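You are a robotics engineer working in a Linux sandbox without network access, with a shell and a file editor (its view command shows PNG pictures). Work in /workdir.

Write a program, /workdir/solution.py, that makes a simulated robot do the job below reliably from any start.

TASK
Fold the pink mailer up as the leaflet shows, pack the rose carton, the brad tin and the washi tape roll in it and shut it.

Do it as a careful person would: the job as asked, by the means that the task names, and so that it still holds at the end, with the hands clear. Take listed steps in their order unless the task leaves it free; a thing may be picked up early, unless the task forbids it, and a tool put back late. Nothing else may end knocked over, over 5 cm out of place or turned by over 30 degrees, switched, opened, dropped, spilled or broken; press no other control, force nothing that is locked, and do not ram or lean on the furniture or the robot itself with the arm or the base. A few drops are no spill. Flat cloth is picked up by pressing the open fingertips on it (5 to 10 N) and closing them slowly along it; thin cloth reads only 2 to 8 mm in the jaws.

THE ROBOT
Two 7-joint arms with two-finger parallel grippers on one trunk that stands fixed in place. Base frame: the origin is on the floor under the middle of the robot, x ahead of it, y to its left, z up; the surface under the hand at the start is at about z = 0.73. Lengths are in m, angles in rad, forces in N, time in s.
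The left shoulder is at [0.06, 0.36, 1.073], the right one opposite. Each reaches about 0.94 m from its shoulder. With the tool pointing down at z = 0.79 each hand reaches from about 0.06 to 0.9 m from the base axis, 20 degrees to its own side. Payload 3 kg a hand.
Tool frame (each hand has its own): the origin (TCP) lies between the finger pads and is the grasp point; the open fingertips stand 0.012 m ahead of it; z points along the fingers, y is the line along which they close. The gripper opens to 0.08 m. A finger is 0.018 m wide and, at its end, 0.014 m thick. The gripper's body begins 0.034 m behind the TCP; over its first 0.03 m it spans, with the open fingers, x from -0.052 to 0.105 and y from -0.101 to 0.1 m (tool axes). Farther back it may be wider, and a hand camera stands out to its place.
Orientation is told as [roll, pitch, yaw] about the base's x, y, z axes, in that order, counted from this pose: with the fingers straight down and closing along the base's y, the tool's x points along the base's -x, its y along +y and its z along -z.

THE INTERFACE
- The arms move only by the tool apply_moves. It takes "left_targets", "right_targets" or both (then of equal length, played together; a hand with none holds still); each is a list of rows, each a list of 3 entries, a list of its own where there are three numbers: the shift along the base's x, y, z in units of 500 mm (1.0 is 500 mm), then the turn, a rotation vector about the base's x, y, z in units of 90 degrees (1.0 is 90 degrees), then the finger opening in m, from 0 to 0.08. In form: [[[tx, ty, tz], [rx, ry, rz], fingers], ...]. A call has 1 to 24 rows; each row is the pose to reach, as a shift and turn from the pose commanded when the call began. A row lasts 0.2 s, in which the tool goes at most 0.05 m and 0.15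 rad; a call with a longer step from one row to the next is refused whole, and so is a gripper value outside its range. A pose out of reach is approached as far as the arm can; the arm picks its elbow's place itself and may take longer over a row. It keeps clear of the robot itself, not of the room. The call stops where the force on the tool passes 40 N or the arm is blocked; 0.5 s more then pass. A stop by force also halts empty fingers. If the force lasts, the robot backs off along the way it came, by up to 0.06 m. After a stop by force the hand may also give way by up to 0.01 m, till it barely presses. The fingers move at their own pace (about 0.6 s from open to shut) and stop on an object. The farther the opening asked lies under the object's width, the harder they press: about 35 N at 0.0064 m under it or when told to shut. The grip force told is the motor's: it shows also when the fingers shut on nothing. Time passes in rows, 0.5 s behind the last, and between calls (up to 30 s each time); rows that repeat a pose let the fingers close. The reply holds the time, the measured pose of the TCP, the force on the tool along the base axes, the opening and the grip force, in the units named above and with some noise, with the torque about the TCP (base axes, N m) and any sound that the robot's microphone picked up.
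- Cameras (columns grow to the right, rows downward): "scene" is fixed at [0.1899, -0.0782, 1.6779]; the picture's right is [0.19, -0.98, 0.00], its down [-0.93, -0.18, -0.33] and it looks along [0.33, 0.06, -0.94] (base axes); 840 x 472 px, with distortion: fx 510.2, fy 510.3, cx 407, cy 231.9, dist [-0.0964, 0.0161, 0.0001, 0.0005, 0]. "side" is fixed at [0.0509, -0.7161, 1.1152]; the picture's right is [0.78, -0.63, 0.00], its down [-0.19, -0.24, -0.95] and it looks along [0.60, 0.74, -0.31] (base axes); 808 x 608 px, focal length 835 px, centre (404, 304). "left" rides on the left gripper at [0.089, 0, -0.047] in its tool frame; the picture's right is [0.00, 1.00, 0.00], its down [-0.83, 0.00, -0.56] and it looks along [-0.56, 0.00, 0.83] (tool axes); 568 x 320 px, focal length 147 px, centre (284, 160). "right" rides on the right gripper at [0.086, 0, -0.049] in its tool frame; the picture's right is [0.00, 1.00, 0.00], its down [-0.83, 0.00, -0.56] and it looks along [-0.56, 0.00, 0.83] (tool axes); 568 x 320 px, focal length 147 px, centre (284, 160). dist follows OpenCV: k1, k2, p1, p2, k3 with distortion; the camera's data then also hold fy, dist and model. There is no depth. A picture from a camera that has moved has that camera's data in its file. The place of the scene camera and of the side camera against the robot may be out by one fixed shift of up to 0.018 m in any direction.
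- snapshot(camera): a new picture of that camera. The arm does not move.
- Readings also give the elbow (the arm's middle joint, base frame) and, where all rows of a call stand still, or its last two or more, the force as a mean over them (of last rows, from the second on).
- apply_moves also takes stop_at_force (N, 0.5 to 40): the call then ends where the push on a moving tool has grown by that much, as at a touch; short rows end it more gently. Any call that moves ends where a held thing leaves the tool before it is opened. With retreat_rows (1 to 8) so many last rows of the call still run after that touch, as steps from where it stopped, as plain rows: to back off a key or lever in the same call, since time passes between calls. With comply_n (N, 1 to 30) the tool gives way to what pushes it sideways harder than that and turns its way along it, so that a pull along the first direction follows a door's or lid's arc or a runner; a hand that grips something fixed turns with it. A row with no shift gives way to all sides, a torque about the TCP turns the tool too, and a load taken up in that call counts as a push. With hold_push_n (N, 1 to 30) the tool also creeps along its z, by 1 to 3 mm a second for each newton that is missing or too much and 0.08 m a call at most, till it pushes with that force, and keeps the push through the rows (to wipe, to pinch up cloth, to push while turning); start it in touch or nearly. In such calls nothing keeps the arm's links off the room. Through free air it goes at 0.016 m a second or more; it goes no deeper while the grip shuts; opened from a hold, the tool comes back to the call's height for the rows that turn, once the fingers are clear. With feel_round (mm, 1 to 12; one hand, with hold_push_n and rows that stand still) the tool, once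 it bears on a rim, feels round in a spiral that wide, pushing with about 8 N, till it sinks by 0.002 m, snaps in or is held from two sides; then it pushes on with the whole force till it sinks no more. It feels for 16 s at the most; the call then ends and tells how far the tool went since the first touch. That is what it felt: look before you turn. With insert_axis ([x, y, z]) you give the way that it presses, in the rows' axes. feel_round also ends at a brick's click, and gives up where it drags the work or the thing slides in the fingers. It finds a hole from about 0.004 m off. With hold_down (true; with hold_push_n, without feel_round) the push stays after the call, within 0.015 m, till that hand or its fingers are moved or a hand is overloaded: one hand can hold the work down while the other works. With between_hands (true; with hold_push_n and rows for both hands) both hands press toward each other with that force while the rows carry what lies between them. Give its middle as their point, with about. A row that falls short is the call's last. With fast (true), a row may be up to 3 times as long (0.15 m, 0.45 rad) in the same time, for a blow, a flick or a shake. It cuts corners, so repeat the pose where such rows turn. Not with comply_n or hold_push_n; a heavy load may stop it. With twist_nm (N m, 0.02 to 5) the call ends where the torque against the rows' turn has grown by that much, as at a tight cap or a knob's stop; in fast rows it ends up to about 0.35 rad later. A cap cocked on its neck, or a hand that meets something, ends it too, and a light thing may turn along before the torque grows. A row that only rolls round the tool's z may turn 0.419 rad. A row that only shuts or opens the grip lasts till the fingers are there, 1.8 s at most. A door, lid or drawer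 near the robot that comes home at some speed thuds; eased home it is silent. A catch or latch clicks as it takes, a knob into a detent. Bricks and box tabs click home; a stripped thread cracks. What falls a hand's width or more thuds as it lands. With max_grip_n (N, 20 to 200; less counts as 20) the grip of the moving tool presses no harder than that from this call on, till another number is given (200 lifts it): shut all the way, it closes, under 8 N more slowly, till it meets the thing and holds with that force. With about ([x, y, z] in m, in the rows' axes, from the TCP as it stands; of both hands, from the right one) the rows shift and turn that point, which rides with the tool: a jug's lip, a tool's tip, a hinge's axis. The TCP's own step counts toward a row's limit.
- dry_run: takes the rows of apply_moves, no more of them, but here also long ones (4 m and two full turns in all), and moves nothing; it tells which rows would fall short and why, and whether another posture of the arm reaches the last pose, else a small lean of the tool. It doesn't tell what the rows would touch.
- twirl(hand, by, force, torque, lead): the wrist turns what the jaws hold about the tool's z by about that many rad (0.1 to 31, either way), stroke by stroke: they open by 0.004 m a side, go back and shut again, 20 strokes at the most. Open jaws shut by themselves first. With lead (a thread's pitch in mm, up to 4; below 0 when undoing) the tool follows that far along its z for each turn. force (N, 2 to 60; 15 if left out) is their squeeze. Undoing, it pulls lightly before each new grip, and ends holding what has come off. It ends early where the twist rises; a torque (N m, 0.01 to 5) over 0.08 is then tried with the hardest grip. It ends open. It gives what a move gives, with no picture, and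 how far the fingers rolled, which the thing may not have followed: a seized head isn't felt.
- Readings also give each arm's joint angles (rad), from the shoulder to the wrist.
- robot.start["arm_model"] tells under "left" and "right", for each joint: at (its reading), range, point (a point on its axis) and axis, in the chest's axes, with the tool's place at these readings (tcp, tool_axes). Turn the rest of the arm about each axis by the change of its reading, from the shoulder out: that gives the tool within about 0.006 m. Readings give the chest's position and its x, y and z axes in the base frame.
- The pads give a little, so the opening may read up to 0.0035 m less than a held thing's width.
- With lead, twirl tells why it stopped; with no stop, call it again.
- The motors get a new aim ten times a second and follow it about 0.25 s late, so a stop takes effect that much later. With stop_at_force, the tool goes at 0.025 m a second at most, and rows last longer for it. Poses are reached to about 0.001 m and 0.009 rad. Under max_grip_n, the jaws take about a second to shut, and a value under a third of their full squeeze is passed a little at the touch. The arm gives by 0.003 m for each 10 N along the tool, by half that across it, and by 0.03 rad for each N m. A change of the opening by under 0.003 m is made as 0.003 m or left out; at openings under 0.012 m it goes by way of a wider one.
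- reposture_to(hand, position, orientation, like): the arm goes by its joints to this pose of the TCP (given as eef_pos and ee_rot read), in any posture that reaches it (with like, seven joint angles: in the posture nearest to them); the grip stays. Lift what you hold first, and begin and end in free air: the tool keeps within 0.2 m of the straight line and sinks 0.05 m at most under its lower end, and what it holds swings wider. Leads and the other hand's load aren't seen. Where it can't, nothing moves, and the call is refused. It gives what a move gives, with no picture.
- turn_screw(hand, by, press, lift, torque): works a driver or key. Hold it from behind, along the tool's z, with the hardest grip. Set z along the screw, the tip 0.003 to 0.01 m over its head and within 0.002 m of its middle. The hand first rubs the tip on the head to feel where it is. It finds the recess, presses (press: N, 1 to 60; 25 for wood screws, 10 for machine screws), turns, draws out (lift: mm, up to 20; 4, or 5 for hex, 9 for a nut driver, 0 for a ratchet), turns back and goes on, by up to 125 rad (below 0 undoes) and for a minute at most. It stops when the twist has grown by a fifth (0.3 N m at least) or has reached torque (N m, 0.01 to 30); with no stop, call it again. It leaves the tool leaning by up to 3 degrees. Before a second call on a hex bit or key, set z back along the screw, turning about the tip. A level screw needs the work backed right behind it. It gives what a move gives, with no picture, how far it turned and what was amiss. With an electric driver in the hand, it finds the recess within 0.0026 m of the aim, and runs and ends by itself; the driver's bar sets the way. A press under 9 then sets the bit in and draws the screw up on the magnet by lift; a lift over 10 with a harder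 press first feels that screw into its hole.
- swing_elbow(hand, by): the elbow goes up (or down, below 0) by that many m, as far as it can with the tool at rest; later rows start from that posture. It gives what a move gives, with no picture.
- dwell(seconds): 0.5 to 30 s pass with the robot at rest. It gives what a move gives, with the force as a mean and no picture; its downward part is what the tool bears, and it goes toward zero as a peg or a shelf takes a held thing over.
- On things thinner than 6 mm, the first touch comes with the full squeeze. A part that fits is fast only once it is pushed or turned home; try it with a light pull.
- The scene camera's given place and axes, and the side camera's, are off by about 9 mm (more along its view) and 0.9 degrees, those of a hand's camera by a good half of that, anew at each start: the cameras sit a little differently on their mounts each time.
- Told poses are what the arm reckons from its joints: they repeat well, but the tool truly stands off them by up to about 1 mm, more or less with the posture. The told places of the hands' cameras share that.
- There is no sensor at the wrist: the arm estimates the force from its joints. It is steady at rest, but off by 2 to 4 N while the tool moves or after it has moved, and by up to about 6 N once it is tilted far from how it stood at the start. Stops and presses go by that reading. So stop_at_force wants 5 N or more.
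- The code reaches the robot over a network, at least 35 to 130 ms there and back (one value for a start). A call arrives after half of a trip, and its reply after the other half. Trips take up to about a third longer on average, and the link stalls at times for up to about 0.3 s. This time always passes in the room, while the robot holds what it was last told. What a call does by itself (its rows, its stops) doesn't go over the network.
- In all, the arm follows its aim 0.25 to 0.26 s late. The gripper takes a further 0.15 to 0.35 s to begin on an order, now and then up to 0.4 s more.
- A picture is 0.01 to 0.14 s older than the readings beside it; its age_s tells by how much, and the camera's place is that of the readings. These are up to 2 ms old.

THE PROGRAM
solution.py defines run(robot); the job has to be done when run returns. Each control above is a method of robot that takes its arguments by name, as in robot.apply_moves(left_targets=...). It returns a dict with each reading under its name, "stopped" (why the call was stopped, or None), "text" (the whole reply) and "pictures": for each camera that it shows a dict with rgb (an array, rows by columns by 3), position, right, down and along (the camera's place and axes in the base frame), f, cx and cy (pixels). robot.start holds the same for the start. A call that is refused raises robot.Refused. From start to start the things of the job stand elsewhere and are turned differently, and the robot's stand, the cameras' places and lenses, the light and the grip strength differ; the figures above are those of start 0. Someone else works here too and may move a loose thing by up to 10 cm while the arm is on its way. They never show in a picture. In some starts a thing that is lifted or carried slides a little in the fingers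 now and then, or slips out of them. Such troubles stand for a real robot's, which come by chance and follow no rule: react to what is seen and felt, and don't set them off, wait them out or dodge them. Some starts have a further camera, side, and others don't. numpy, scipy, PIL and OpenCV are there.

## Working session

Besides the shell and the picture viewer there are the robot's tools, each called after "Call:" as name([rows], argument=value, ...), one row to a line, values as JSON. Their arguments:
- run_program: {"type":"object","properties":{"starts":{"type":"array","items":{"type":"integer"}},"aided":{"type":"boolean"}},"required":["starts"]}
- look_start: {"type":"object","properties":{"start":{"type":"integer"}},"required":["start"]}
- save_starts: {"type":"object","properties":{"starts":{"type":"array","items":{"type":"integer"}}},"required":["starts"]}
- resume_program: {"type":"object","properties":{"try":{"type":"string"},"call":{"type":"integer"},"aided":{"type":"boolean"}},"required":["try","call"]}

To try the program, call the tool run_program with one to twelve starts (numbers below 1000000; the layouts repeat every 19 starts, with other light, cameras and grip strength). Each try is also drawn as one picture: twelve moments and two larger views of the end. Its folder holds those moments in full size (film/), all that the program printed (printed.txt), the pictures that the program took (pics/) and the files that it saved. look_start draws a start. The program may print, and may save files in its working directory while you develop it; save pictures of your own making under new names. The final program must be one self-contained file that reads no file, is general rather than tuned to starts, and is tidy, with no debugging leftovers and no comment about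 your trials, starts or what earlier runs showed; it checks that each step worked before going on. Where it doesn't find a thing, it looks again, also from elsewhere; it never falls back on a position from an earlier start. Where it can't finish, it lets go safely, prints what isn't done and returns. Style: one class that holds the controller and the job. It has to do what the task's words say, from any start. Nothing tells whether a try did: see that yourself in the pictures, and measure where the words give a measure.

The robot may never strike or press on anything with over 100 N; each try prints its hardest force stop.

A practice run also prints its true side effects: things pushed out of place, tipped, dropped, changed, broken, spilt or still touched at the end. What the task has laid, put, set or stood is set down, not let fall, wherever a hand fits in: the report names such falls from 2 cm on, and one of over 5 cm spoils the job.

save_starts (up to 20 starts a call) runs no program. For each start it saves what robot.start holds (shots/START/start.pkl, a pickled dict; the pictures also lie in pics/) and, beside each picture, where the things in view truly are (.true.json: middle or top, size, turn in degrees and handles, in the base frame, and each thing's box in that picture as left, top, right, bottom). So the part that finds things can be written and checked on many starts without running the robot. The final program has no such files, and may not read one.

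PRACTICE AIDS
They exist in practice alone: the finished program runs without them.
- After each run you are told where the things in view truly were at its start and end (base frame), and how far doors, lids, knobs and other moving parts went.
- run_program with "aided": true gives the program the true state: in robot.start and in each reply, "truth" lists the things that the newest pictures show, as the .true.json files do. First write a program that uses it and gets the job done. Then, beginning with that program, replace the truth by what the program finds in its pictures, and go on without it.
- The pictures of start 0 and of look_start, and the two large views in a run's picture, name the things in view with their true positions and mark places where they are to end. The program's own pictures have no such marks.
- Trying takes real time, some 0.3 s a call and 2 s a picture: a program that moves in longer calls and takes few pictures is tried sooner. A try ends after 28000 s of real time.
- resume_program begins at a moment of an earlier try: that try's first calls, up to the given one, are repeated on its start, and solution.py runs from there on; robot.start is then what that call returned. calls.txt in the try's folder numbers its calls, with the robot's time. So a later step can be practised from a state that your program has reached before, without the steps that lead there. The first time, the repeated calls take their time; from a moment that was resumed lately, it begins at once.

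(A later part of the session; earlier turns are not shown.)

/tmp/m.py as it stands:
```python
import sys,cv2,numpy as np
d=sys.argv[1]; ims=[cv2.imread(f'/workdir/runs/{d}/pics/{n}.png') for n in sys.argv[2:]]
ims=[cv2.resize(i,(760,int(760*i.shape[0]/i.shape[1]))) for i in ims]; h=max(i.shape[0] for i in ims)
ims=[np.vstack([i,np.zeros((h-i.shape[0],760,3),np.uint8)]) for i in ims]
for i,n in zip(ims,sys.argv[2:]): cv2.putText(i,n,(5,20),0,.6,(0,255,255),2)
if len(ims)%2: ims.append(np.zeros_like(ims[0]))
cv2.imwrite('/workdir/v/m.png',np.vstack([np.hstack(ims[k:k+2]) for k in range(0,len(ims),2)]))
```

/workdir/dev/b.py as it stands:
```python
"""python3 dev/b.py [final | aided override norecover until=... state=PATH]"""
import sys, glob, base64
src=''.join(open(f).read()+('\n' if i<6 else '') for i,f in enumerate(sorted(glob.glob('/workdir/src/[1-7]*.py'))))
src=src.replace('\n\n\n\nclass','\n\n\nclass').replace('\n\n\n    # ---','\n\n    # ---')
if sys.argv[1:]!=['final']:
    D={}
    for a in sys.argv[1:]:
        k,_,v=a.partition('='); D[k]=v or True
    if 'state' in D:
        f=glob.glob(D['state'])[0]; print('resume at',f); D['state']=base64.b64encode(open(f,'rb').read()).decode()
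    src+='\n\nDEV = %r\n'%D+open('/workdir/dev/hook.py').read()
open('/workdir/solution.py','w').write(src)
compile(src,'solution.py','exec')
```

```bash
cd /workdir && sed -n 28,90p dev/hook.py && python3 dev/b.py aided override norecover
```

```text
                f = [np.linalg.norm(rep[h + '_ft_force']) for h in HANDS]
                if DEV.get('heights') and min(rep[h + '_eef_pos'][2] for h in HANDS) < .747: print('   #%d z' % s.n, [round(rep[h + '_eef_pos'][2] * 1000 - 742, 1) for h in HANDS], [np.round(rep[h + '_ft_force']).tolist() for h in HANDS])
                if DEV.get('trace') and any(t in where for t in DEV['trace'].split(',')): print('   #%d' % s.n, where.split()[-1], ' '.join('%s z%.1f o%.1f g%.0f %s' % (h[0], rep[h + '_eef_pos'][2] * 1000 - 730, rep[h + '_opening'] * 1000, rep[h + '_grasp_force'], np.round(rep[h + '_ft_force']).astype(int)) for h in HANDS))
                if max(f) > 26 or 'hold_push_n' in k: print('   #%d force %s [%s]' % (s.n, np.round(f), where))
            return rep
        return call
class Dev(MailerPacker):
    def __init__(s, robot):
        p = Proxy(robot)
        if DEV.get('state'):
            st = pickle.loads(base64.b64decode(DEV['state'])); p.n = st.pop('call'); s.skip = st.pop('what')
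            s.clicked = False; s.locked = set(); s.__dict__.update(st); s.robot = p; s.pattern, s.rim = s.sample_pattern()
        else: super().__init__(p); s.skip = None
        s.shots = []
    def picture(s, camera):
        v = super().picture(camera); s.shots.append((camera, pack_shot(s.robot.shot), v['hands'])); v['shot'] = s.shots[-1]; return v
    def truth(s, extra=('scene',)):
        if not DEV.get('aided'): return None
        for c in extra: s.robot.snapshot(camera=c)
        T = s.robot.T; b = T.get('pink mailer')
        box = None if b is None else vec(b['centre'][0] * 1000, b['centre'][1] * 1000, s.box[2] + wrap(b['yaw'] - s.box[2]) if s.box is not None else b['yaw'])
        return dict(box=box, tilt=b and b['tilt'], folds={k: T['pink mailer ' + n]['now'] for k, n in TN.items() if 'pink mailer ' + n in T},
                    things={n: vec(T[n]['centre'][0] * 1000, T[n]['centre'][1] * 1000, T[n]['yaw'], T[n]['centre'][2] * 1000 - 730, T[n]['tilt']) for n in THINGS if n in T})
    def dump(s, kind, **d): pickle.dump(dict(d, mounts=s.mounts, call=s.robot.n), open('%s_%04d.pkl' % (kind, s.robot.n), 'wb'))
    def peek(s, tag, *cams):
        s.robot.T = {}; t = s.truth(cams or ('scene', 'left', 'right'))
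        if t: print('   peek', tag, '#%d' % s.robot.n, t['box'] - s.box, t['tilt'], ' '.join('%s %.0f' % (short(k), v) for k, v in t['folds'].items() if abs(v) > 2), s.force('left').round(), s.force('right').round())
    def look(s, *loose, **k):
        s.robot.T = {}; s.shots = []; before = s.box.copy(), dict(s.folds); err = None; t0 = time.process_time()
        try: super().look(*loose, **k)
        except RuntimeError as e: err = e
        dt = time.process_time() - t0; t = s.truth(); caller = traceback.extract_stack()[-2].name
        s.dump('look', shots=s.shots, before=before, after=(s.box.copy(), dict(s.folds)), loose=loose, kw=k, truth=t, caller=caller)
        line = '  #%d t=%.0f %s %.1fs q=%.2f %s' % (s.robot.n, s.robot.t, caller, dt, s.quality, 'FAILED' if err else '')
        if t and t['box'] is not None:
            d = s.box - t['box']; bad = {n: s.folds[n] - v for n, v in t['folds'].items() if abs(s.folds[n] - v) > 4}
            print(line, t['box'], 'tilt %d' % t['tilt'] if t['tilt'] else '', 'moved', t['box'] - before[0], 'err', d, '|', ' '.join('%s %.0f' % (short(n), t['folds'][n]) for n in (loose if len(loose) < 9 else t['folds']) if n in t['folds']), '|', ' '.join('%s %.0f%+.0f' % (short(n), t['folds'][n], e) for n, e in bad.items()))
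            if DEV.get('override') and (err or np.abs(d).max() > 3 or any(abs(e) > 7 for e in bad.values())):
                print('     OVERRIDE'); err = None; s.folds.update(t['folds'])
                if np.abs(d).max() > 2: s.box = t['box']
        else: print(line, s.box, 'moved', s.box - before[0], ' '.join('%s %.0f' % (short(n), s.folds[n]) for n in loose))
        if err: raise err
    def go(s, *a, **k):
        super().go(*a, **k); f = traceback.extract_stack()[-2]
        if f.name in DEV.get('peek', '').split(','): s.peek('%s:%d' % (f.name, f.lineno))
    def fit_model(s, *a, **k): s.quality = super().fit_model(*a, **k); return s.quality
    def find_blank(s):
        if s.skip: return
        s.quality = 0; t0 = time.process_time()
        try: super().find_blank()
        finally:
            t = s.truth(); s.dump('find', shots=s.shots, box=s.box, truth=t)
            print('found', s.box, 'q=%.2f' % s.quality, '%.0fs' % (time.process_time() - t0), t and t['box'], {k: v.round(1).tolist() for k, v in s.mounts.items()}, s.board)
    def spot_things(s, view, middle, size, floor, *a, **k):
        f = super().spot_things(view, middle, size, floor, *a, **k); s.robot.T = {}; t = s.truth((view['camera'], 'scene'))
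        s.dump('spot', shots=[view['shot']], middle=middle, size=size, floor=floor, found=f, truth=t, box=s.box)
        near = {n: v for n, v in (t['things'] if t else {}).items() if np.abs(v[:2] - middle[:2]).max() < size / 2 - 20 and abs(v[3] - floor - 10) < 2}
        print('  #%d spot %d' % (s.robot.n, size), {n.split()[-1]: (v - t['things'][n][:3]).round(1).tolist() if t and n in t['things'] else v.round().tolist() for n, v in f.items()}, 'missing', [n for n in near if n not in f])
        if DEV.get('override') and t and (set(near) - set(f) or any(n in t['things'] and np.abs(f[n][:2] - t['things'][n][:2]).max() > 4 for n in f)):
            print('     OVERRIDE'); f = {n: v[:3] for n, v in near.items()}
        return f
    def ensure(s, what, done, step, *a):
        if s.skip and what != s.skip: return
```

Call:
run_program(starts=[5,0,9,16], aided=true)

```text
start 5: the program ran to its end; ended at 57 s after 42 calls; force stops 1, the hardest at 40 N; side effects: none; picture: runs/061_start5/film.png
truly, at the start (base frame, m): pink mailer middle [0.463, -0.127, 0.731], turned -36.0 degrees; rose carton middle [0.619, 0.23, 0.746], turned -84.0 degrees; pink mailer inside top [0.465, -0.124, 0.733], turned -36.0 degrees; brad tin middle [0.529, 0.231, 0.746], turned -90.0 degrees; washi tape roll middle [0.439, 0.231, 0.746], turned -90.0 degrees; small project board middle [0.529, 0.231, 0.733], turned -90.0 degrees; pink mailer right wall top middle [0.576, -0.209, 0.731], turned to -0.0 degrees (shut 90.0, open 0.0); pink mailer right outer wall middle [0.552, -0.192, 0.731], turned to -0.0 degrees (shut 90.0, open 0.0); pink mailer right inner wall middle [0.599, -0.227, 0.731], turned to -0.0 degrees (shut 90.0, open 0.0); pink mailer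 right back ear middle [0.591, -0.125, 0.731], turned to 0.0 degrees (shut 90.0, open 0.0); pink mailer right front ear middle [0.5, -0.249, 0.731], turned to -0.0 degrees (shut 90.0, open 0.0); pink mailer front wall middle [0.417, -0.19, 0.731], turned to 0.0 degrees (shut 90.0, open 0.0); pink mailer back wall middle [0.509, -0.064, 0.731], turned to -0.0 degrees (shut 90.0, open 0.0); pink mailer tuck flap middle [0.597, 0.056, 0.731], turned to -0.0 degrees (shut 90.0, open 0.0); pink mailer right lid wing middle [0.628, -0.055, 0.731], turned to 0.0 degrees (shut 90.0, open 0.0); pink mailer lid middle [0.554, -0.002, 0.731], turned to -0.0 degrees (shut 90.0, open 0.0)
truly, at the end (base frame, m): pink mailer middle [0.494, -0.111, 0.732], turned -158.0 degrees; rose carton middle [0.619, 0.23, 0.746], turned -84.0 degrees; pink mailer inside top [0.496, -0.114, 0.733], turned -158.0 degrees; brad tin middle [0.529, 0.231, 0.746], turned -90.0 degrees; washi tape roll middle [0.439, 0.231, 0.746], turned -90.0 degrees; pink mailer right back ear middle [0.428, -0.22, 0.732], turned to 0.0 degrees (shut 90.0, open 0.0); pink mailer left back ear middle [0.618, -0.144, 0.732], turned to 0.0 degrees (shut 90.0, open 0.0); pink mailer left wall top middle [0.624, -0.059, 0.732], turned to -0.0 degrees (shut 90.0, open 0.0); pink mailer right wall top middle [0.365, -0.163, 0.732], turned to -0.0 degrees (shut 90.0, open 0.0); pink mailer left inner wall middle [0.651, -0.048, 0.732], turned to 0.0 degrees (shut 90.0, open 0.0); pink mailer left outer wall middle [0.597, -0.07, 0.732], turned to -0.0 degrees (shut 90.0, open 0.0); pink mailer right inner wall middle [0.338, -0.173, 0.732], turned to 0.0 degrees (shut 90.0, open 0.0); pink mailer right outer wall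 middle [0.392, -0.152, 0.732], turned to -0.0 degrees (shut 90.0, open 0.0); pink mailer right lid wing middle [0.467, -0.289, 0.732], turned to 0.0 degrees (shut 90.0, open 0.0); pink mailer left lid wing middle [0.637, -0.221, 0.732], turned to 0.0 degrees (shut 90.0, open 0.0); pink mailer back wall middle [0.523, -0.183, 0.732], turned to -0.0 degrees (shut 90.0, open 0.0)
truly, parts that move: pink mailer right wall top turns from 90 (shut) to 0 (open) degrees: -0 at the start, -0 to -0 on the way, -0 at the end; pink mailer right outer wall turns from 90 (shut) to 0 (open) degrees: -0 at the start, -0 to -0 on the way, -0 at the end; pink mailer right inner wall turns from 90 (shut) to 0 (open) degrees: -0 at the start, -0 to -0 on the way, 0 at the end; pink mailer right back ear turns from 90 (shut) to 0 (open) degrees: 0 at the start, 0 to 0 on the way, 0 at the end; pink mailer right front ear turns from 90 (shut) to 0 (open) degrees: -0 at the start, -0 to -0 on the way, 0 at the end; pink mailer front wall turns from 90 (shut) to 0 (open) degrees: 0 at the start, 0 to 0 on the way, 0 at the end; pink mailer back wall turns from 90 (shut) to 0 (open) degrees: -0 at the start, -0 to -0 on the way, -0 at the end; pink mailer tuck flap turns from 90 (shut) to 0 (open) degrees: -0 at the start, -0 to -0 on the way, -0 at the end
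found [ 462.2 -126.2  -36.3] q=0.96 1s [ 463. -127.  -36.] {'left': [1.8, -0.2, -4.3, -0.6, 0.0, 0.3], 'right': [-4.2, -1.1, 3.8, -0.0, -0.0, 0.1], 'scene': [-1.0, 0.9, 20.8, 1.2, 0.7, -0.1]} [526.2 221.1]
== #17 t=18 turn the blank
  #24 t=28 turn_blank 0.1s q=0.96  [ 463. -127.  -36.]  moved [ 0.8 -0.8  0.3] err [-0.6  0.2 -0.1] |  | 
  #31 t=45 turn_blank 0.2s q=0.90  [ 495. -113. -157.]  moved [ 20. -53.  23.] err [-1.9  0.7 -0.3] |  | 
  #38 t=52 turn_blank 0.1s q=0.97  [ 495. -113. -157.]  moved [ 1.9 -0.7  0.3] err [-1.1  0.4 -0.3] |  | 
   #39 STOP stopped in row 15 (right hand): the force on the tool passed its limit at 40 N (the readings are from after the stop); the commanded pose is now the m [turn_blank:817 feel_table:716]
turn the blank: stopped in row 15 (right hand): the force on the tool passed its limit at 40 N (the readings are from after the stop); the commanded pose is now the measured one
   peek trouble #42 [ 0.1  1.6 -0.7] 0  [ 0. -2.  0.] [2. 0. 0.]
dev end

start 0: the program ran to its end; ended at 417 s after 273 calls; force stops 0; side effects: none; picture: runs/061_start0/film.png
truly, at the start (base frame, m): pink mailer middle [0.452, -0.186, 0.731], turned -123.0 degrees; rose carton middle [0.551, 0.249, 0.746], turned 22.0 degrees; pink mailer inside top [0.455, -0.188, 0.733], turned -123.0 degrees; brad tin middle [0.576, 0.162, 0.746], turned 16.0 degrees; washi tape roll middle [0.6, 0.075, 0.746], turned 16.0 degrees; small project board middle [0.576, 0.162, 0.733], turned 16.0 degrees; pink mailer right lid wing middle [0.533, -0.346, 0.731], turned to 0.0 degrees (shut 90.0, open 0.0); pink mailer lid middle [0.582, -0.269, 0.731], turned to -0.0 degrees (shut 90.0, open 0.0); pink mailer tuck flap middle [0.643,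 -0.308, 0.731], turned to -0.0 degrees (shut 90.0, open 0.0); pink mailer back wall middle [0.518, -0.228, 0.731], turned to -0.0 degrees (shut 90.0, open 0.0); pink mailer right back ear middle [0.461, -0.313, 0.731], turned to 0.0 degrees (shut 90.0, open 0.0); pink mailer left lid wing middle [0.631, -0.193, 0.731], turned to 0.0 degrees (shut 90.0, open 0.0); pink mailer left back ear middle [0.571, -0.141, 0.731], turned to 0.0 degrees (shut 90.0, open 0.0); pink mailer right outer wall middle [0.392, -0.278, 0.731], turned to -0.0 degrees (shut 90.0, open 0.0); pink mailer right wall top middle [0.376, -0.303, 0.731], turned to -0.0 degrees (shut 90.0, open 0.0); pink mailer right inner wall middle [0.361, -0.328, 0.731], turned to -0.0 degrees (shut 90.0, open 0.0)
truly, at the end (base frame, m): pink mailer middle [0.496, -0.191, 0.731], turned -92.0 degrees; rose carton middle [0.551, 0.249, 0.746], turned 22.0 degrees; pink mailer inside top [0.5, -0.191, 0.733], turned -92.0 degrees; brad tin middle [0.576, 0.162, 0.746], turned 16.0 degrees; washi tape roll middle [0.6, 0.075, 0.746], turned 16.0 degrees; pink mailer right wall top middle [0.494, -0.271, 0.786], turned to 70.1 degrees (shut 90.0, open 0.0); pink mailer right inner wall middle [0.494, -0.266, 0.761], turned to 105.5 degrees (shut 90.0, open 0.0); pink mailer right outer wall middle [0.494, -0.274, 0.758], turned to 89.5 degrees (shut 90.0, open 0.0); pink mailer right front ear middle [0.465, -0.27, 0.756], turned to 89.5 degrees (shut 90.0, open 0.0); pink mailer right back ear middle [0.527, -0.272, 0.76], turned to 89.5 degrees (shut 90.0, open 0.0); pink mailer right lid wing middle [0.582, -0.285, 0.825], turned to 0.2 degrees (shut 90.0, open 0.0); pink mailer front wall middle [0.445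, -0.189, 0.758], turned to 91.3 degrees (shut 90.0, open 0.0); pink mailer back wall middle [0.552, -0.192, 0.758], turned to 81.3 degrees (shut 90.0, open 0.0); pink mailer lid middle [0.584, -0.193, 0.825], turned to -26.2 degrees (shut 90.0, open 0.0); pink mailer left inner wall middle [0.501, -0.042, 0.787], turned to 1.3 degrees (shut 90.0, open 0.0); pink mailer left lid wing middle [0.588, -0.102, 0.825], turned to -1.5 degrees (shut 90.0, open 0.0)
truly, parts that move: pink mailer right lid wing turns from 90 (shut) to 0 (open) degrees: 0 at the start, 0 to 0.2 on the way, 0.2 at the end; pink mailer lid turns from 90 (shut) to 0 (open) degrees: -0 at the start, -51.5 to 34 on the way, -26.2 at the end; pink mailer tuck flap turns from 90 (shut) to 0 (open) degrees: -0 at the start, -0 to 4.6 on the way, 1.3 at the end; pink mailer back wall turns from 90 (shut) to 0 (open) degrees: -0 at the start, -0 to 148.6 on the way, 81.3 at the end; pink mailer right back ear turns from 90 (shut) to 0 (open) degrees: 0 at the start, -10.5 to 116.2 on the way, 89.5 at the end; pink mailer left lid wing turns from 90 (shut) to 0 (open) degrees: 0 at the start, -6.9 to 1.5 on the way, -1.5 at the end; pink mailer left back ear turns from 90 (shut) to 0 (open) degrees: 0 at the start, -25.9 to 112.8 on the way, 82.7 at the end; pink mailer right outer wall turns from 90 (shut) to 0 (open) degrees: -0 at the start, -0 to 90.6 on the way, 89.5 at the end
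18
     OVERRIDE
   #103 force [ 2. 26.] [raise_back:909]
  #114 t=185 raise_back 0.2s q=0.92  [ 471. -171. -180.]  moved [-0.5 -3.5  2.3] err [-1.  -1.1  0. ] | bac 80 lid -22 | 
== #114 t=185 fold the right ears in
  #119 t=190 hold_front 0.1s q=0.82  [ 471. -171. -180.]  moved [ 1.   1.1 -0. ] err [-0.5  0.1  0.1] | fro 71 | 
  #126 t=200 carry 0.1s q=0.84  [ 495. -206.  -90.]  moved [ 0. -1. -0.] err [0.1 0.5 0.3] |  | 
  #140 t=235 fold_ears 0.2s q=0.83  [ 495. -206.  -90.]  moved [-0.1 -0.5 -0.3] err [-0.2  0.3  0.2] | RFear 87 RBear 84 bac 72 | 
== #140 t=235 fold the left ears in
  #149 t=247 hold_front 0.1s q=0.84  [ 495. -206.  -90.]  moved [ 0.2 -0.3 -0.2] err [-0.3  1.3 -0.2] | fro 76 | 
  #156 t=253 carry 0.1s q=0.87  [ 496. -281.  -90.]  moved [ 1. -1.  0.] err [ 0.1  1.5 -0.1] |  | 
  #170 t=286 fold_ears 0.2s q=0.84  [ 496. -281.  -90.]  moved [-0.1 -1.5  0.1] err [-0.3  1.2 -0.2] | LFear 86 LBear 83 bac 71 | 
== #170 t=286 raise the left wall
  #175 t=289 carry 0.1s q=0.86  [ 495. -277.  -90.]  moved [ 0. -2.  0.] err [-0.3  1.8  0.1] |  | 
  #191 t=312 raise_side 0.2s q=0.81  [ 496. -277.  -90.]  moved [ 1.3 -1.8 -0.1] err [-0.7  1.9 -0.1] |  | 
== #191 t=312 raise the right wall
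  #200 t=323 hold_front 0.1s q=0.91  [ 495. -276.  -90.]  moved [-0.3 -0.9  0.1] err [-0.2 -1.1  0.5] | fro 77 | 
  #207 t=330 carry 0.1s q=0.88  [ 494. -191.  -92.] tilt 1 moved [-1. -1. -2.] err [ 0.4 -1.3  0.1] |  | 
  #223 t=353 raise_side 0.2s q=0.89  [ 494. -191.  -92.]  moved [-0.4  1.3 -0.1] err [ 0.2 -1.1  0.4] |  | 
== #223 t=353 roll the right wall in
  #227 t=354 carry 0.1s q=0.89  [ 494. -191.  -92.]  moved [-0.2  1.1 -0.4] err [ 0.2 -1.1  0.4] |  | 
  #239 t=371 square_walls 0.1s q=0.79  [ 494. -190.  -90.]  moved [-0.2  2.1  1.6] err [ 1.6 -1.7  0.3] | fro 82 bac 72 | RFear 90+5 RBear 103-8 Rtop 71-4
     OVERRIDE
   #249 force [16.  3.] [roll_side_in:1021 square_walls:990]
   #251 STOP stopped in row 13 (right hand): the held thing left the tool; the commanded pose is now the measured one [roll_side_in:1023]
   #252 STOP stopped in row 4 (right hand): the held thing left the tool; the commanded pose is now the measured one [roll_side_in:1023]
   #258 force [16. 27.] [roll_side_in:1026 press_down:251]
   #259 force [16. 32.] [roll_side_in:1026 press_down:251]
roll the right wall in: the tab did not click home
   peek trouble #273 [ 0.4  0.7 -2.3] 0 fro 91 bac 81 lid -26 RFear 90 RBear 90 Rout 90 Rtop 70 Rinn 106 [-1. -2. -0.] [-0.  1.  0.]
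dev end

start 9: the program ran to its end; ended at 40 s after 30 calls; force stops 0; side effects: none; picture: runs/061_start9/film.png
truly, at the start (base frame, m): pink mailer middle [0.523, -0.247, 0.731], turned -114.0 degrees; rose carton middle [0.543, 0.024, 0.746], turned -174.0 degrees; pink mailer inside top [0.527, -0.249, 0.733], turned -114.0 degrees; brad tin middle [0.544, 0.114, 0.746], turned 180.0 degrees; washi tape roll middle [0.544, 0.204, 0.746], turned 180.0 degrees; pink mailer right outer wall middle [0.478, -0.347, 0.731], turned to -0.0 degrees (shut 90.0, open 0.0); small project board middle [0.544, 0.114, 0.733], turned 180.0 degrees; pink mailer right wall top middle [0.466, -0.375, 0.731], turned to -0.0 degrees (shut 90.0, open 0.0); pink mailer right front ear middle [0.412, -0.309, 0.731], turned to -0.0 degrees (shut 90.0, open 0.0); pink mailer right inner wall middle [0.454, -0.401, 0.731], turned to -0.0 degrees (shut 90.0, open 0.0); pink mailer right back ear middle [0.551, -0.372, 0.731], turned to 0.0 degrees (shut 90.0, open 0.0); pink mailer front wall middle [0.452, -0.215, 0.731], turned to 0.0 degrees (shut 90.0, open 0.0); pink mailer back wall middle [0.595, -0.279, 0.731], turned to -0.0 degrees (shut 90.0, open 0.0); pink mailer right lid wing middle [0.628, -0.393, 0.731], turned to 0.0 degrees (shut 90.0, open 0.0); pink mailer lid middle [0.664, -0.31, 0.731], turned to -0.0 degrees (shut 90.0, open 0.0); pink mailer left outer wall middle [0.568, -0.147, 0.731], turned to -0.0 degrees (shut 90.0, open 0.0)
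truly, at the end (base frame, m): pink mailer middle [0.474, -0.205, 0.732], turned 180.0 degrees; rose carton middle [0.543, 0.024, 0.746], turned -174.0 degrees; pink mailer inside top [0.474, -0.209, 0.733], turned 180.0 degrees; brad tin middle [0.544, 0.114, 0.746], turned 180.0 degrees; washi tape roll middle [0.544, 0.204, 0.746], turned 180.0 degrees; pink mailer right back ear middle [0.371, -0.281, 0.732], turned to 0.3 degrees (shut 90.0, open 0.0); pink mailer left front ear middle [0.577, -0.129, 0.732], turned to 0.5 degrees (shut 90.0, open 0.0); pink mailer right wall top middle [0.334, -0.204, 0.732], turned to 0.1 degrees (shut 90.0, open 0.0); pink mailer right inner wall middle [0.305, -0.204, 0.732], turned to 0.0 degrees (shut 90.0, open 0.0); pink mailer right outer wall middle [0.364, -0.204, 0.732], turned to -0.0 degrees (shut 90.0, open 0.0); pink mailer left wall top middle [0.614, -0.206, 0.732], turned to 0.1 degrees (shut 90.0, open 0.0); pink mailer left inner wall middle [0.643, -0.206, 0.732], turned to 0.0 degrees (shut 90.0, open 0.0); pink mailer left outer wall middle [0.584, -0.205, 0.732], turned to 0.4 degrees (shut 90.0, open 0.0); pink mailer right lid wing middle [0.382, -0.36, 0.732], turned to 0.1 degrees (shut 90.0, open 0.0); pink mailer back wall middle [0.474, -0.283, 0.732], turned to 0.0 degrees (shut 90.0, open 0.0); pink mailer front wall middle [0.474, -0.127, 0.732], turned to 0.0 degrees (shut 90.0, open 0.0)
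truly, parts that move: pink mailer right outer wall turns from 90 (shut) to 0 (open) degrees: -0 at the start, -0 to 0.2 on the way, -0 at the end; pink mailer right wall top turns from 90 (shut) to 0 (open) degrees: -0 at the start, -0 to 0.1 on the way, 0.1 at the end; pink mailer right front ear turns from 90 (shut) to 0 (open) degrees: -0 at the start, -0 to -0 on the way, -0 at the end; pink mailer right inner wall turns from 90 (shut) to 0 (open) degrees: -0 at the start, -0 to -0 on the way, 0 at the end; pink mailer right back ear turns from 90 (shut) to 0 (open) degrees: 0 at the start, 0 to 0.3 on the way, 0.3 at the end; pink mailer front wall turns from 90 (shut) to 0 (open) degrees: 0 at the start, 0 to 0 on the way, 0 at the end; pink mailer back wall turns from 90 (shut) to 0 (open) degrees: -0 at the start, -0 to -0 on the way, 0 at the end; pink mailer right lid wing turns from 90 (shut) to 0 (open) degrees: 0 at the start, 0 to 0.1 on the way, 0.1 at the end
found [ 523.2 -246.7 -114.3] q=0.97 1s [ 523. -247. -114.] {'left': [-1.6, 1.2, -9.4, -0.1, 0.7, -0.2], 'right': [3.1, -0.9, 9.0, -0.5, 0.4, -0.2], 'scene': [9.0, -4.1, 33.5, -0.7, 0.1, -1.0]} [544.6 108. ]
== #17 t=19 turn the blank
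  #24 t=27 turn_blank 0.1s q=0.98  [ 523. -247. -114.]  moved [-0.2 -0.3  0.3] err [ 0.1 -0.  -0.1] |  | 
turn the blank: an arm fell short of its aim
   peek trouble #30 [-49.1  42.  -65.9] 0  [ 0. -1. -1.] [-0. -1. -1.]
dev end

start 16: the program ran to its end; ended at 4 s after 4 calls; force stops 0; side effects: none; picture: runs/061_start16/film.png
truly, at the start (base frame, m): pink mailer middle [0.371, -0.012, 0.731], turned -91.0 degrees; rose carton middle [0.585, 0.293, 0.746], turned -90.0 degrees; pink mailer inside top [0.375, -0.012, 0.733], turned -91.0 degrees; brad tin middle [0.495, 0.302, 0.746], turned -96.0 degrees; washi tape roll middle [0.406, 0.311, 0.746], turned -96.0 degrees; pink mailer back wall middle [0.449, -0.013, 0.731], turned to -0.0 degrees (shut 90.0, open 0.0); pink mailer lid middle [0.525, -0.014, 0.731], turned to -0.0 degrees (shut 90.0, open 0.0); pink mailer right lid wing middle [0.525, -0.105, 0.731], turned to 0.0 degrees (shut 90.0, open 0.0); pink mailer right back ear middle [0.446, -0.115, 0.731], turned to 0.0 degrees (shut 90.0, open 0.0); pink mailer tuck flap middle [0.598, -0.015, 0.731], turned to -0.0 degrees (shut 90.0, open 0.0); pink mailer right outer wall middle [0.369, -0.122, 0.731], turned to -0.0 degrees (shut 90.0, open 0.0); pink mailer left lid wing middle [0.528, 0.077, 0.731], turned to 0.0 degrees (shut 90.0, open 0.0); pink mailer left back ear middle [0.449, 0.089, 0.731], turned to 0.0 degrees (shut 90.0, open 0.0); pink mailer right wall top middle [0.369, -0.151, 0.731], turned to -0.0 degrees (shut 90.0, open 0.0); pink mailer right inner wall middle [0.368, -0.18, 0.731], turned to -0.0 degrees (shut 90.0, open 0.0); pink mailer left outer wall middle [0.373, 0.098, 0.731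], turned to -0.0 degrees (shut 90.0, open 0.0)
truly, at the end (base frame, m): pink mailer middle [0.371, -0.012, 0.731], turned -91.0 degrees; rose carton middle [0.585, 0.293, 0.746], turned -90.0 degrees; pink mailer inside top [0.375, -0.012, 0.733], turned -91.0 degrees; brad tin middle [0.495, 0.302, 0.746], turned -96.0 degrees; washi tape roll middle [0.406, 0.311, 0.746], turned -96.0 degrees; pink mailer back wall middle [0.449, -0.013, 0.731], turned to -0.0 degrees (shut 90.0, open 0.0); pink mailer lid middle [0.525, -0.014, 0.731], turned to -0.0 degrees (shut 90.0, open 0.0); pink mailer right lid wing middle [0.525, -0.105, 0.731], turned to 0.0 degrees (shut 90.0, open 0.0); pink mailer right back ear middle [0.446, -0.115, 0.731], turned to 0.0 degrees (shut 90.0, open 0.0); pink mailer tuck flap middle [0.598, -0.015, 0.731], turned to -0.0 degrees (shut 90.0, open 0.0); pink mailer right outer wall middle [0.369, -0.122, 0.731], turned to -0.0 degrees (shut 90.0, open 0.0); pink mailer left lid wing middle [0.528, 0.077, 0.731], turned to 0.0 degrees (shut 90.0, open 0.0); pink mailer left back ear middle [0.449, 0.089, 0.731], turned to 0.0 degrees (shut 90.0, open 0.0); pink mailer right wall top middle [0.369, -0.151, 0.731], turned to -0.0 degrees (shut 90.0, open 0.0); pink mailer right inner wall middle [0.368, -0.18, 0.731], turned to -0.0 degrees (shut 90.0, open 0.0); pink mailer left outer wall middle [0.373, 0.098, 0.731], turned to -0.0 degrees (shut 90.0, open 0.0)
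truly, parts that move: pink mailer back wall turns from 90 (shut) to 0 (open) degrees: -0 at the start, -0 to -0 on the way, -0 at the end; pink mailer lid turns from 90 (shut) to 0 (open) degrees: -0 at the start, -0 to -0 on the way, -0 at the end; pink mailer right lid wing turns from 90 (shut) to 0 (open) degrees: 0 at the start, 0 to 0 on the way, 0 at the end; pink mailer right back ear turns from 90 (shut) to 0 (open) degrees: 0 at the start, 0 to 0 on the way, 0 at the end; pink mailer tuck flap turns from 90 (shut) to 0 (open) degrees: -0 at the start, -0 to -0 on the way, -0 at the end; pink mailer right outer wall turns from 90 (shut) to 0 (open) degrees: -0 at the start, -0 to -0 on the way, -0 at the end; pink mailer left lid wing turns from 90 (shut) to 0 (open) degrees: 0 at the start, 0 to 0 on the way, 0 at the end; pink mailer left back ear turns from 90 (shut) to 0 (open) degrees: 0 at the start, 0 to 0 on the way, 0 at the end
found None q=0.00 0s [371. -12. -91.] {'left': [0.0, 0.0, 0.0, 0.0, 0.0, 0.0], 'right': [0.0, 0.0, 0.0, 0.0, 0.0, 0.0], 'scene': [0.0, 0.0, 0.0, 0.0, 0.0, 0.0]} None
Not done: it found no way there; nothing moved
```

```bash
cd /workdir && ls -la --time-style=full-iso runs/061_start*/printed.txt runs/061_start*/film.png && cat runs/061_start0/printed.txt && cat runs/061_start16/calls.txt && cat runs/061_start9/calls.txt | tail -8
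```

```text
-rw-r--r-- 1 agent agent 1524971 1970-01-01 00:00:00.000000000 +0000 runs/061_start0/film.png
-rw-r--r-- 1 agent agent    3568 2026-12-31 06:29:38.308215126 +0000 runs/061_start0/printed.txt
-rw-r--r-- 1 agent agent 1026990 1970-01-01 00:00:00.000000000 +0000 runs/061_start16/film.png
-rw-r--r-- 1 agent agent     213 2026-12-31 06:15:22.953565240 +0000 runs/061_start16/printed.txt
-rw-r--r-- 1 agent agent 1502537 1970-01-01 00:00:00.000000000 +0000 runs/061_start5/film.png
-rw-r--r-- 1 agent agent     997 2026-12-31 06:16:26.400186182 +0000 runs/061_start5/printed.txt
-rw-r--r-- 1 agent agent 1415013 1970-01-01 00:00:00.000000000 +0000 runs/061_start9/film.png
-rw-r--r-- 1 agent agent     464 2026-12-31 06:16:07.464185490 +0000 runs/061_start9/printed.txt
found [ 451.7 -185.8 -122.6] q=0.97 1s [ 452. -186. -123.] {'left': [0.3, 11.1, 1.8, -0.2, -0.4, -0.2], 'right': [2.8, 7.5, -4.5, -0.4, -0.0, 0.5], 'scene': [2.4, -0.8, 28.6, -0.1, 0.8, 0.2]} [571.  142.5]
== #17 t=18 turn the blank
  #24 t=26 turn_blank 0.1s q=0.96  [ 452. -186. -123.]  moved [ 0.3 -0.2 -0.4] err [-0.6  0.5  0.5] |  | 
  #30 t=40 turn_blank 0.1s q=0.93  [ 473. -165. -182.]  moved [-2.  5. -2.] err [ 0.4  0.4 -0.1] |  | 
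== #30 t=40 raise the front wall
  #37 t=51 raise_front 0.1s q=0.86  [ 473. -165. -182.]  moved [-0.4 -0.4  0.1] err [-0.1  0.3 -0.3] | fro -0 | 
  #60 t=96 raise_front 0.1s q=0.94  [ 473. -165. -182.]  moved [ 0.1 -0.3  0.3] err [-0.4 -0.7 -0. ] | fro 76 | 
== #60 t=96 raise the back wall
  #67 t=103 raise_back 0.1s q=0.91  [ 473. -165. -182.]  moved [0.4 0.7 0. ] err [-1.1 -1.5 -0.1] |  | 
  #85 t=132 watch_lid 0.1s q=0.93  [ 473. -166. -182.]  moved [1.1 0.5 0.1] err [-0.3 -1.1 -0.2] | bac -0 | 
  #94 t=149 watch_lid 0.2s q=0.88  [ 473. -166. -182.]  moved [0.3 1.1 0.2] err [-1.5 -1.5 -0.3] | bac 33 lid 16 | lid 16+18
     OVERRIDE
   #103 force [ 2. 26.] [raise_back:909]
  #114 t=185 raise_back 0.2s q=0.92  [ 471. -171. -180.]  moved [-0.5 -3.5  2.3] err [-1.  -1.1  0. ] | bac 80 lid -22 | 
== #114 t=185 fold the right ears in
  #119 t=190 hold_front 0.1s q=0.82  [ 471. -171. -180.]  moved [ 1.   1.1 -0. ] err [-0.5  0.1  0.1] | fro 71 | 
  #126 t=200 carry 0.1s q=0.84  [ 495. -206.  -90.]  moved [ 0. -1. -0.] err [0.1 0.5 0.3] |  | 
  #140 t=235 fold_ears 0.2s q=0.83  [ 495. -206.  -90.]  moved [-0.1 -0.5 -0.3] err [-0.2  0.3  0.2] | RFear 87 RBear 84 bac 72 | 
== #140 t=235 fold the left ears in
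  #149 t=247 hold_front 0.1s q=0.84  [ 495. -206.  -90.]  moved [ 0.2 -0.3 -0.2] err [-0.3  1.3 -0.2] | fro 76 | 
  #156 t=253 carry 0.1s q=0.87  [ 496. -281.  -90.]  moved [ 1. -1.  0.] err [ 0.1  1.5 -0.1] |  | 
  #170 t=286 fold_ears 0.2s q=0.84  [ 496. -281.  -90.]  moved [-0.1 -1.5  0.1] err [-0.3  1.2 -0.2] | LFear 86 LBear 83 bac 71 | 
== #170 t=286 raise the left wall
  #175 t=289 carry 0.1s q=0.86  [ 495. -277.  -90.]  moved [ 0. -2.  0.] err [-0.3  1.8  0.1] |  | 
  #191 t=312 raise_side 0.2s q=0.81  [ 496. -277.  -90.]  moved [ 1.3 -1.8 -0.1] err [-0.7  1.9 -0.1] |  | 
== #191 t=312 raise the right wall
  #200 t=323 hold_front 0.1s q=0.91  [ 495. -276.  -90.]  moved [-0.3 -0.9  0.1] err [-0.2 -1.1  0.5] | fro 77 | 
  #207 t=330 carry 0.1s q=0.88  [ 494. -191.  -92.] tilt 1 moved [-1. -1. -2.] err [ 0.4 -1.3  0.1] |  | 
  #223 t=353 raise_side 0.2s q=0.89  [ 494. -191.  -92.]  moved [-0.4  1.3 -0.1] err [ 0.2 -1.1  0.4] |  | 
== #223 t=353 roll the right wall in
  #227 t=354 carry 0.1s q=0.89  [ 494. -191.  -92.]  moved [-0.2  1.1 -0.4] err [ 0.2 -1.1  0.4] |  | 
  #239 t=371 square_walls 0.1s q=0.79  [ 494. -190.  -90.]  moved [-0.2  2.1  1.6] err [ 1.6 -1.7  0.3] | fro 82 bac 72 | RFear 90+5 RBear 103-8 Rtop 71-4
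     OVERRIDE
   #249 force [16.  3.] [roll_side_in:1021 square_walls:990]
   #251 STOP stopped in row 13 (right hand): the held thing left the tool; the commanded pose is now the measured one [roll_side_in:1023]
   #252 STOP stopped in row 4 (right hand): the held thing left the tool; the commanded pose is now the measured one [roll_side_in:1023]
   #258 force [16. 27.] [roll_side_in:1026 press_down:251]
   #259 force [16. 32.] [roll_side_in:1026 press_down:251]
roll the right wall in: the tab did not click home
   peek trouble #273 [ 0.4  0.7 -2.3] 0 fro 91 bac 81 lid -26 RFear 90 RBear 90 Rout 90 Rtop 70 Rinn 106 [-1. -2. -0.] [-0.  1.  0.]
dev end
1 0.2 s snapshot
2 2.2 s apply_moves
3 4.2 s apply_moves
23 27.3 s snapshot
24 27.5 s snapshot
25 31.1 s apply_moves
26 36.6 s apply_moves
27 39.5 s apply_moves
28 39.6 s snapshot
29 39.8 s snapshot
30 39.9 s snapshot
```

```bash
cd /workdir && ls runs/061_start0/ runs/061_start0/film | head -80; ls runs/061_start0/pics | tail -30; sed -n 225,275p runs/061_start0/calls.txt; cat dev/m.py; cat dev/stages.py | sed -n '/def presshold/,/def pack/p' | head -120
```

```text
runs/061_start0/:
calls.txt
film
film.png
find_0017.pkl
look_0024.pkl
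look_0030.pkl
look_0037.pkl
look_0060.pkl
look_0067.pkl
look_0085.pkl
look_0094.pkl
look_0114.pkl
look_0119.pkl
look_0126.pkl
look_0140.pkl
look_0149.pkl
look_0156.pkl
look_0170.pkl
look_0175.pkl
look_0191.pkl
look_0200.pkl
look_0207.pkl
look_0223.pkl
look_0227.pkl
look_0239.pkl
pics
printed.txt
solution.py
state_0017_turn_the_blank.pkl
state_0030_raise_the_front_wall.pkl
state_0060_raise_the_back_wall.pkl
state_0114_fold_the_right_ears_in.pkl
state_0140_fold_the_left_ears_in.pkl
state_0170_raise_the_left_wall.pkl
state_0191_raise_the_right_wall.pkl
state_0223_roll_the_right_wall_in.pkl

runs/061_start0/film:
00_0s.png
01_26s.png
02_57s.png
03_87s.png
04_117s.png
05_149s.png
06_200s.png
07_269s.png
08_324s.png
09_353s.png
10_396s.png
11_417s.png
232_left.json
232_left.png
233_right.json
233_right.png
234_scene.json
234_scene.png
249_left.json
249_left.png
250_right.json
250_right.png
251_scene.json
251_scene.png
253_left.json
253_left.png
254_right.json
254_right.png
255_scene.json
255_scene.png
265_left.json
265_left.png
266_right.json
266_right.png
267_scene.json
267_scene.png
301_scene.json
301_scene.png
302_left.json
302_left.png
303_right.json
303_right.png
225 354.2 s snapshot
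226 354.3 s snapshot
227 354.4 s snapshot
228 356.8 s reposture_to
229 358.1 s apply_moves
230 359.1 s apply_moves
231 363.1 s apply_moves
232 364.4 s apply_moves
233 365.6 s apply_moves
234 368.5 s apply_moves
235 370.0 s reposture_to
236 371.3 s apply_moves
237 371.3 s snapshot
238 371.4 s snapshot
239 371.6 s snapshot
240 374.8 s apply_moves
241 375.6 s apply_moves
242 376.4 s apply_moves
243 377.1 s apply_moves
244 377.9 s apply_moves
245 378.7 s apply_moves
246 379.5 s apply_moves
247 380.2 s apply_moves
248 384.4 s apply_moves
249 386.2 s apply_moves
250 390.1 s apply_moves
251 395.8 s apply_moves
252 397.4 s apply_moves
253 398.2 s apply_moves
254 399.0 s apply_moves
255 399.8 s apply_moves
256 400.5 s apply_moves
257 401.3 s apply_moves
258 402.1 s apply_moves
259 402.9 s apply_moves
260 405.2 s apply_moves
261 406.0 s apply_moves
262 406.8 s apply_moves
263 407.6 s apply_moves
264 408.9 s apply_moves
265 410.3 s apply_moves
266 411.7 s apply_moves
267 413.1 s apply_moves
268 414.3 s apply_moves
269 415.6 s reposture_to
270 416.9 s apply_moves
271 417.0 s snapshot
272 417.1 s snapshot
273 417.2 s snapshot
import sys,cv2,numpy as np,glob
d=glob.glob('/workdir/runs/%s*'%sys.argv[1])[0]; ims=[cv2.imread(d+'/pics/'+n+'.png') for n in sys.argv[2:]]
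ims=[cv2.resize(i,(760,int(760*i.shape[0]/i.shape[1]))) for i in ims]; h=max(i.shape[0] for i in ims)
ims=[np.vstack([i,np.zeros((h-i.shape[0],760,3),np.uint8)]) for i in ims]
for i,n in zip(ims,sys.argv[2:]): cv2.putText(i,n,(5,20),0,.6,(0,255,255),2)
if len(ims)%2: ims.append(np.zeros_like(ims[0]))
cv2.imwrite('/workdir/v/m.png',np.vstack([np.hstack(ims[k:k+2]) for k in range(0,len(ims),2)]))
def presshold(s, g, wf=71, wb=66):
    h = 'left' if g > 0 else 'right'; R = ry(-20) @ R0
    def c1(w): return 51.5 + 51 * cosd(w) - 22 * sind(w), 1.5 + 51 * sind(w) + 22 * cosd(w)
    def k(t, dz, X=-85):
        (yf, zf), (yb, zb) = c1(wf + (90 - wf) * t), c1(wb + (90 - wb) * t)
        return W(s, g, (V(X, (yb - yf) / 2, (zf + zb) / 2 + dz) - R @ V(0, 0, 12), R, min(80, 80 + yf + yb - c1(wf)[0] - c1(wb)[0])))
    p, Q, o = k(0, 80); s.post(h, p, Q, 45, o); s.go(h, *k(0, 10), step=.03); s.go(h, *k(0, 2), step=.004); f0 = s.force(h)
    for d in range(0, 10):
        s.go(h, *k(0, -d)); f = s.force(h) - f0
        if f[2] > 10: break
    s.ang('press %d %s' % (d, np.round(f, 1)), ['scene', h], 'back wall', 'front wall')
    s.path(**{h: [k(t, -d, I(t, [0, .45], [-85, -76.5])) for t in np.linspace(0, 1.08, 13)[1:]]}); s.ang('closed', ['scene', h], 'back wall', 'front wall', 'left back ear', 'left front ear', 'left outer wall'); s.show('', [h])
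def Wh(s, h, k): return (s.P(*k[0]), s.B @ k[1], k[2] / 1000)
def pack(s):
```

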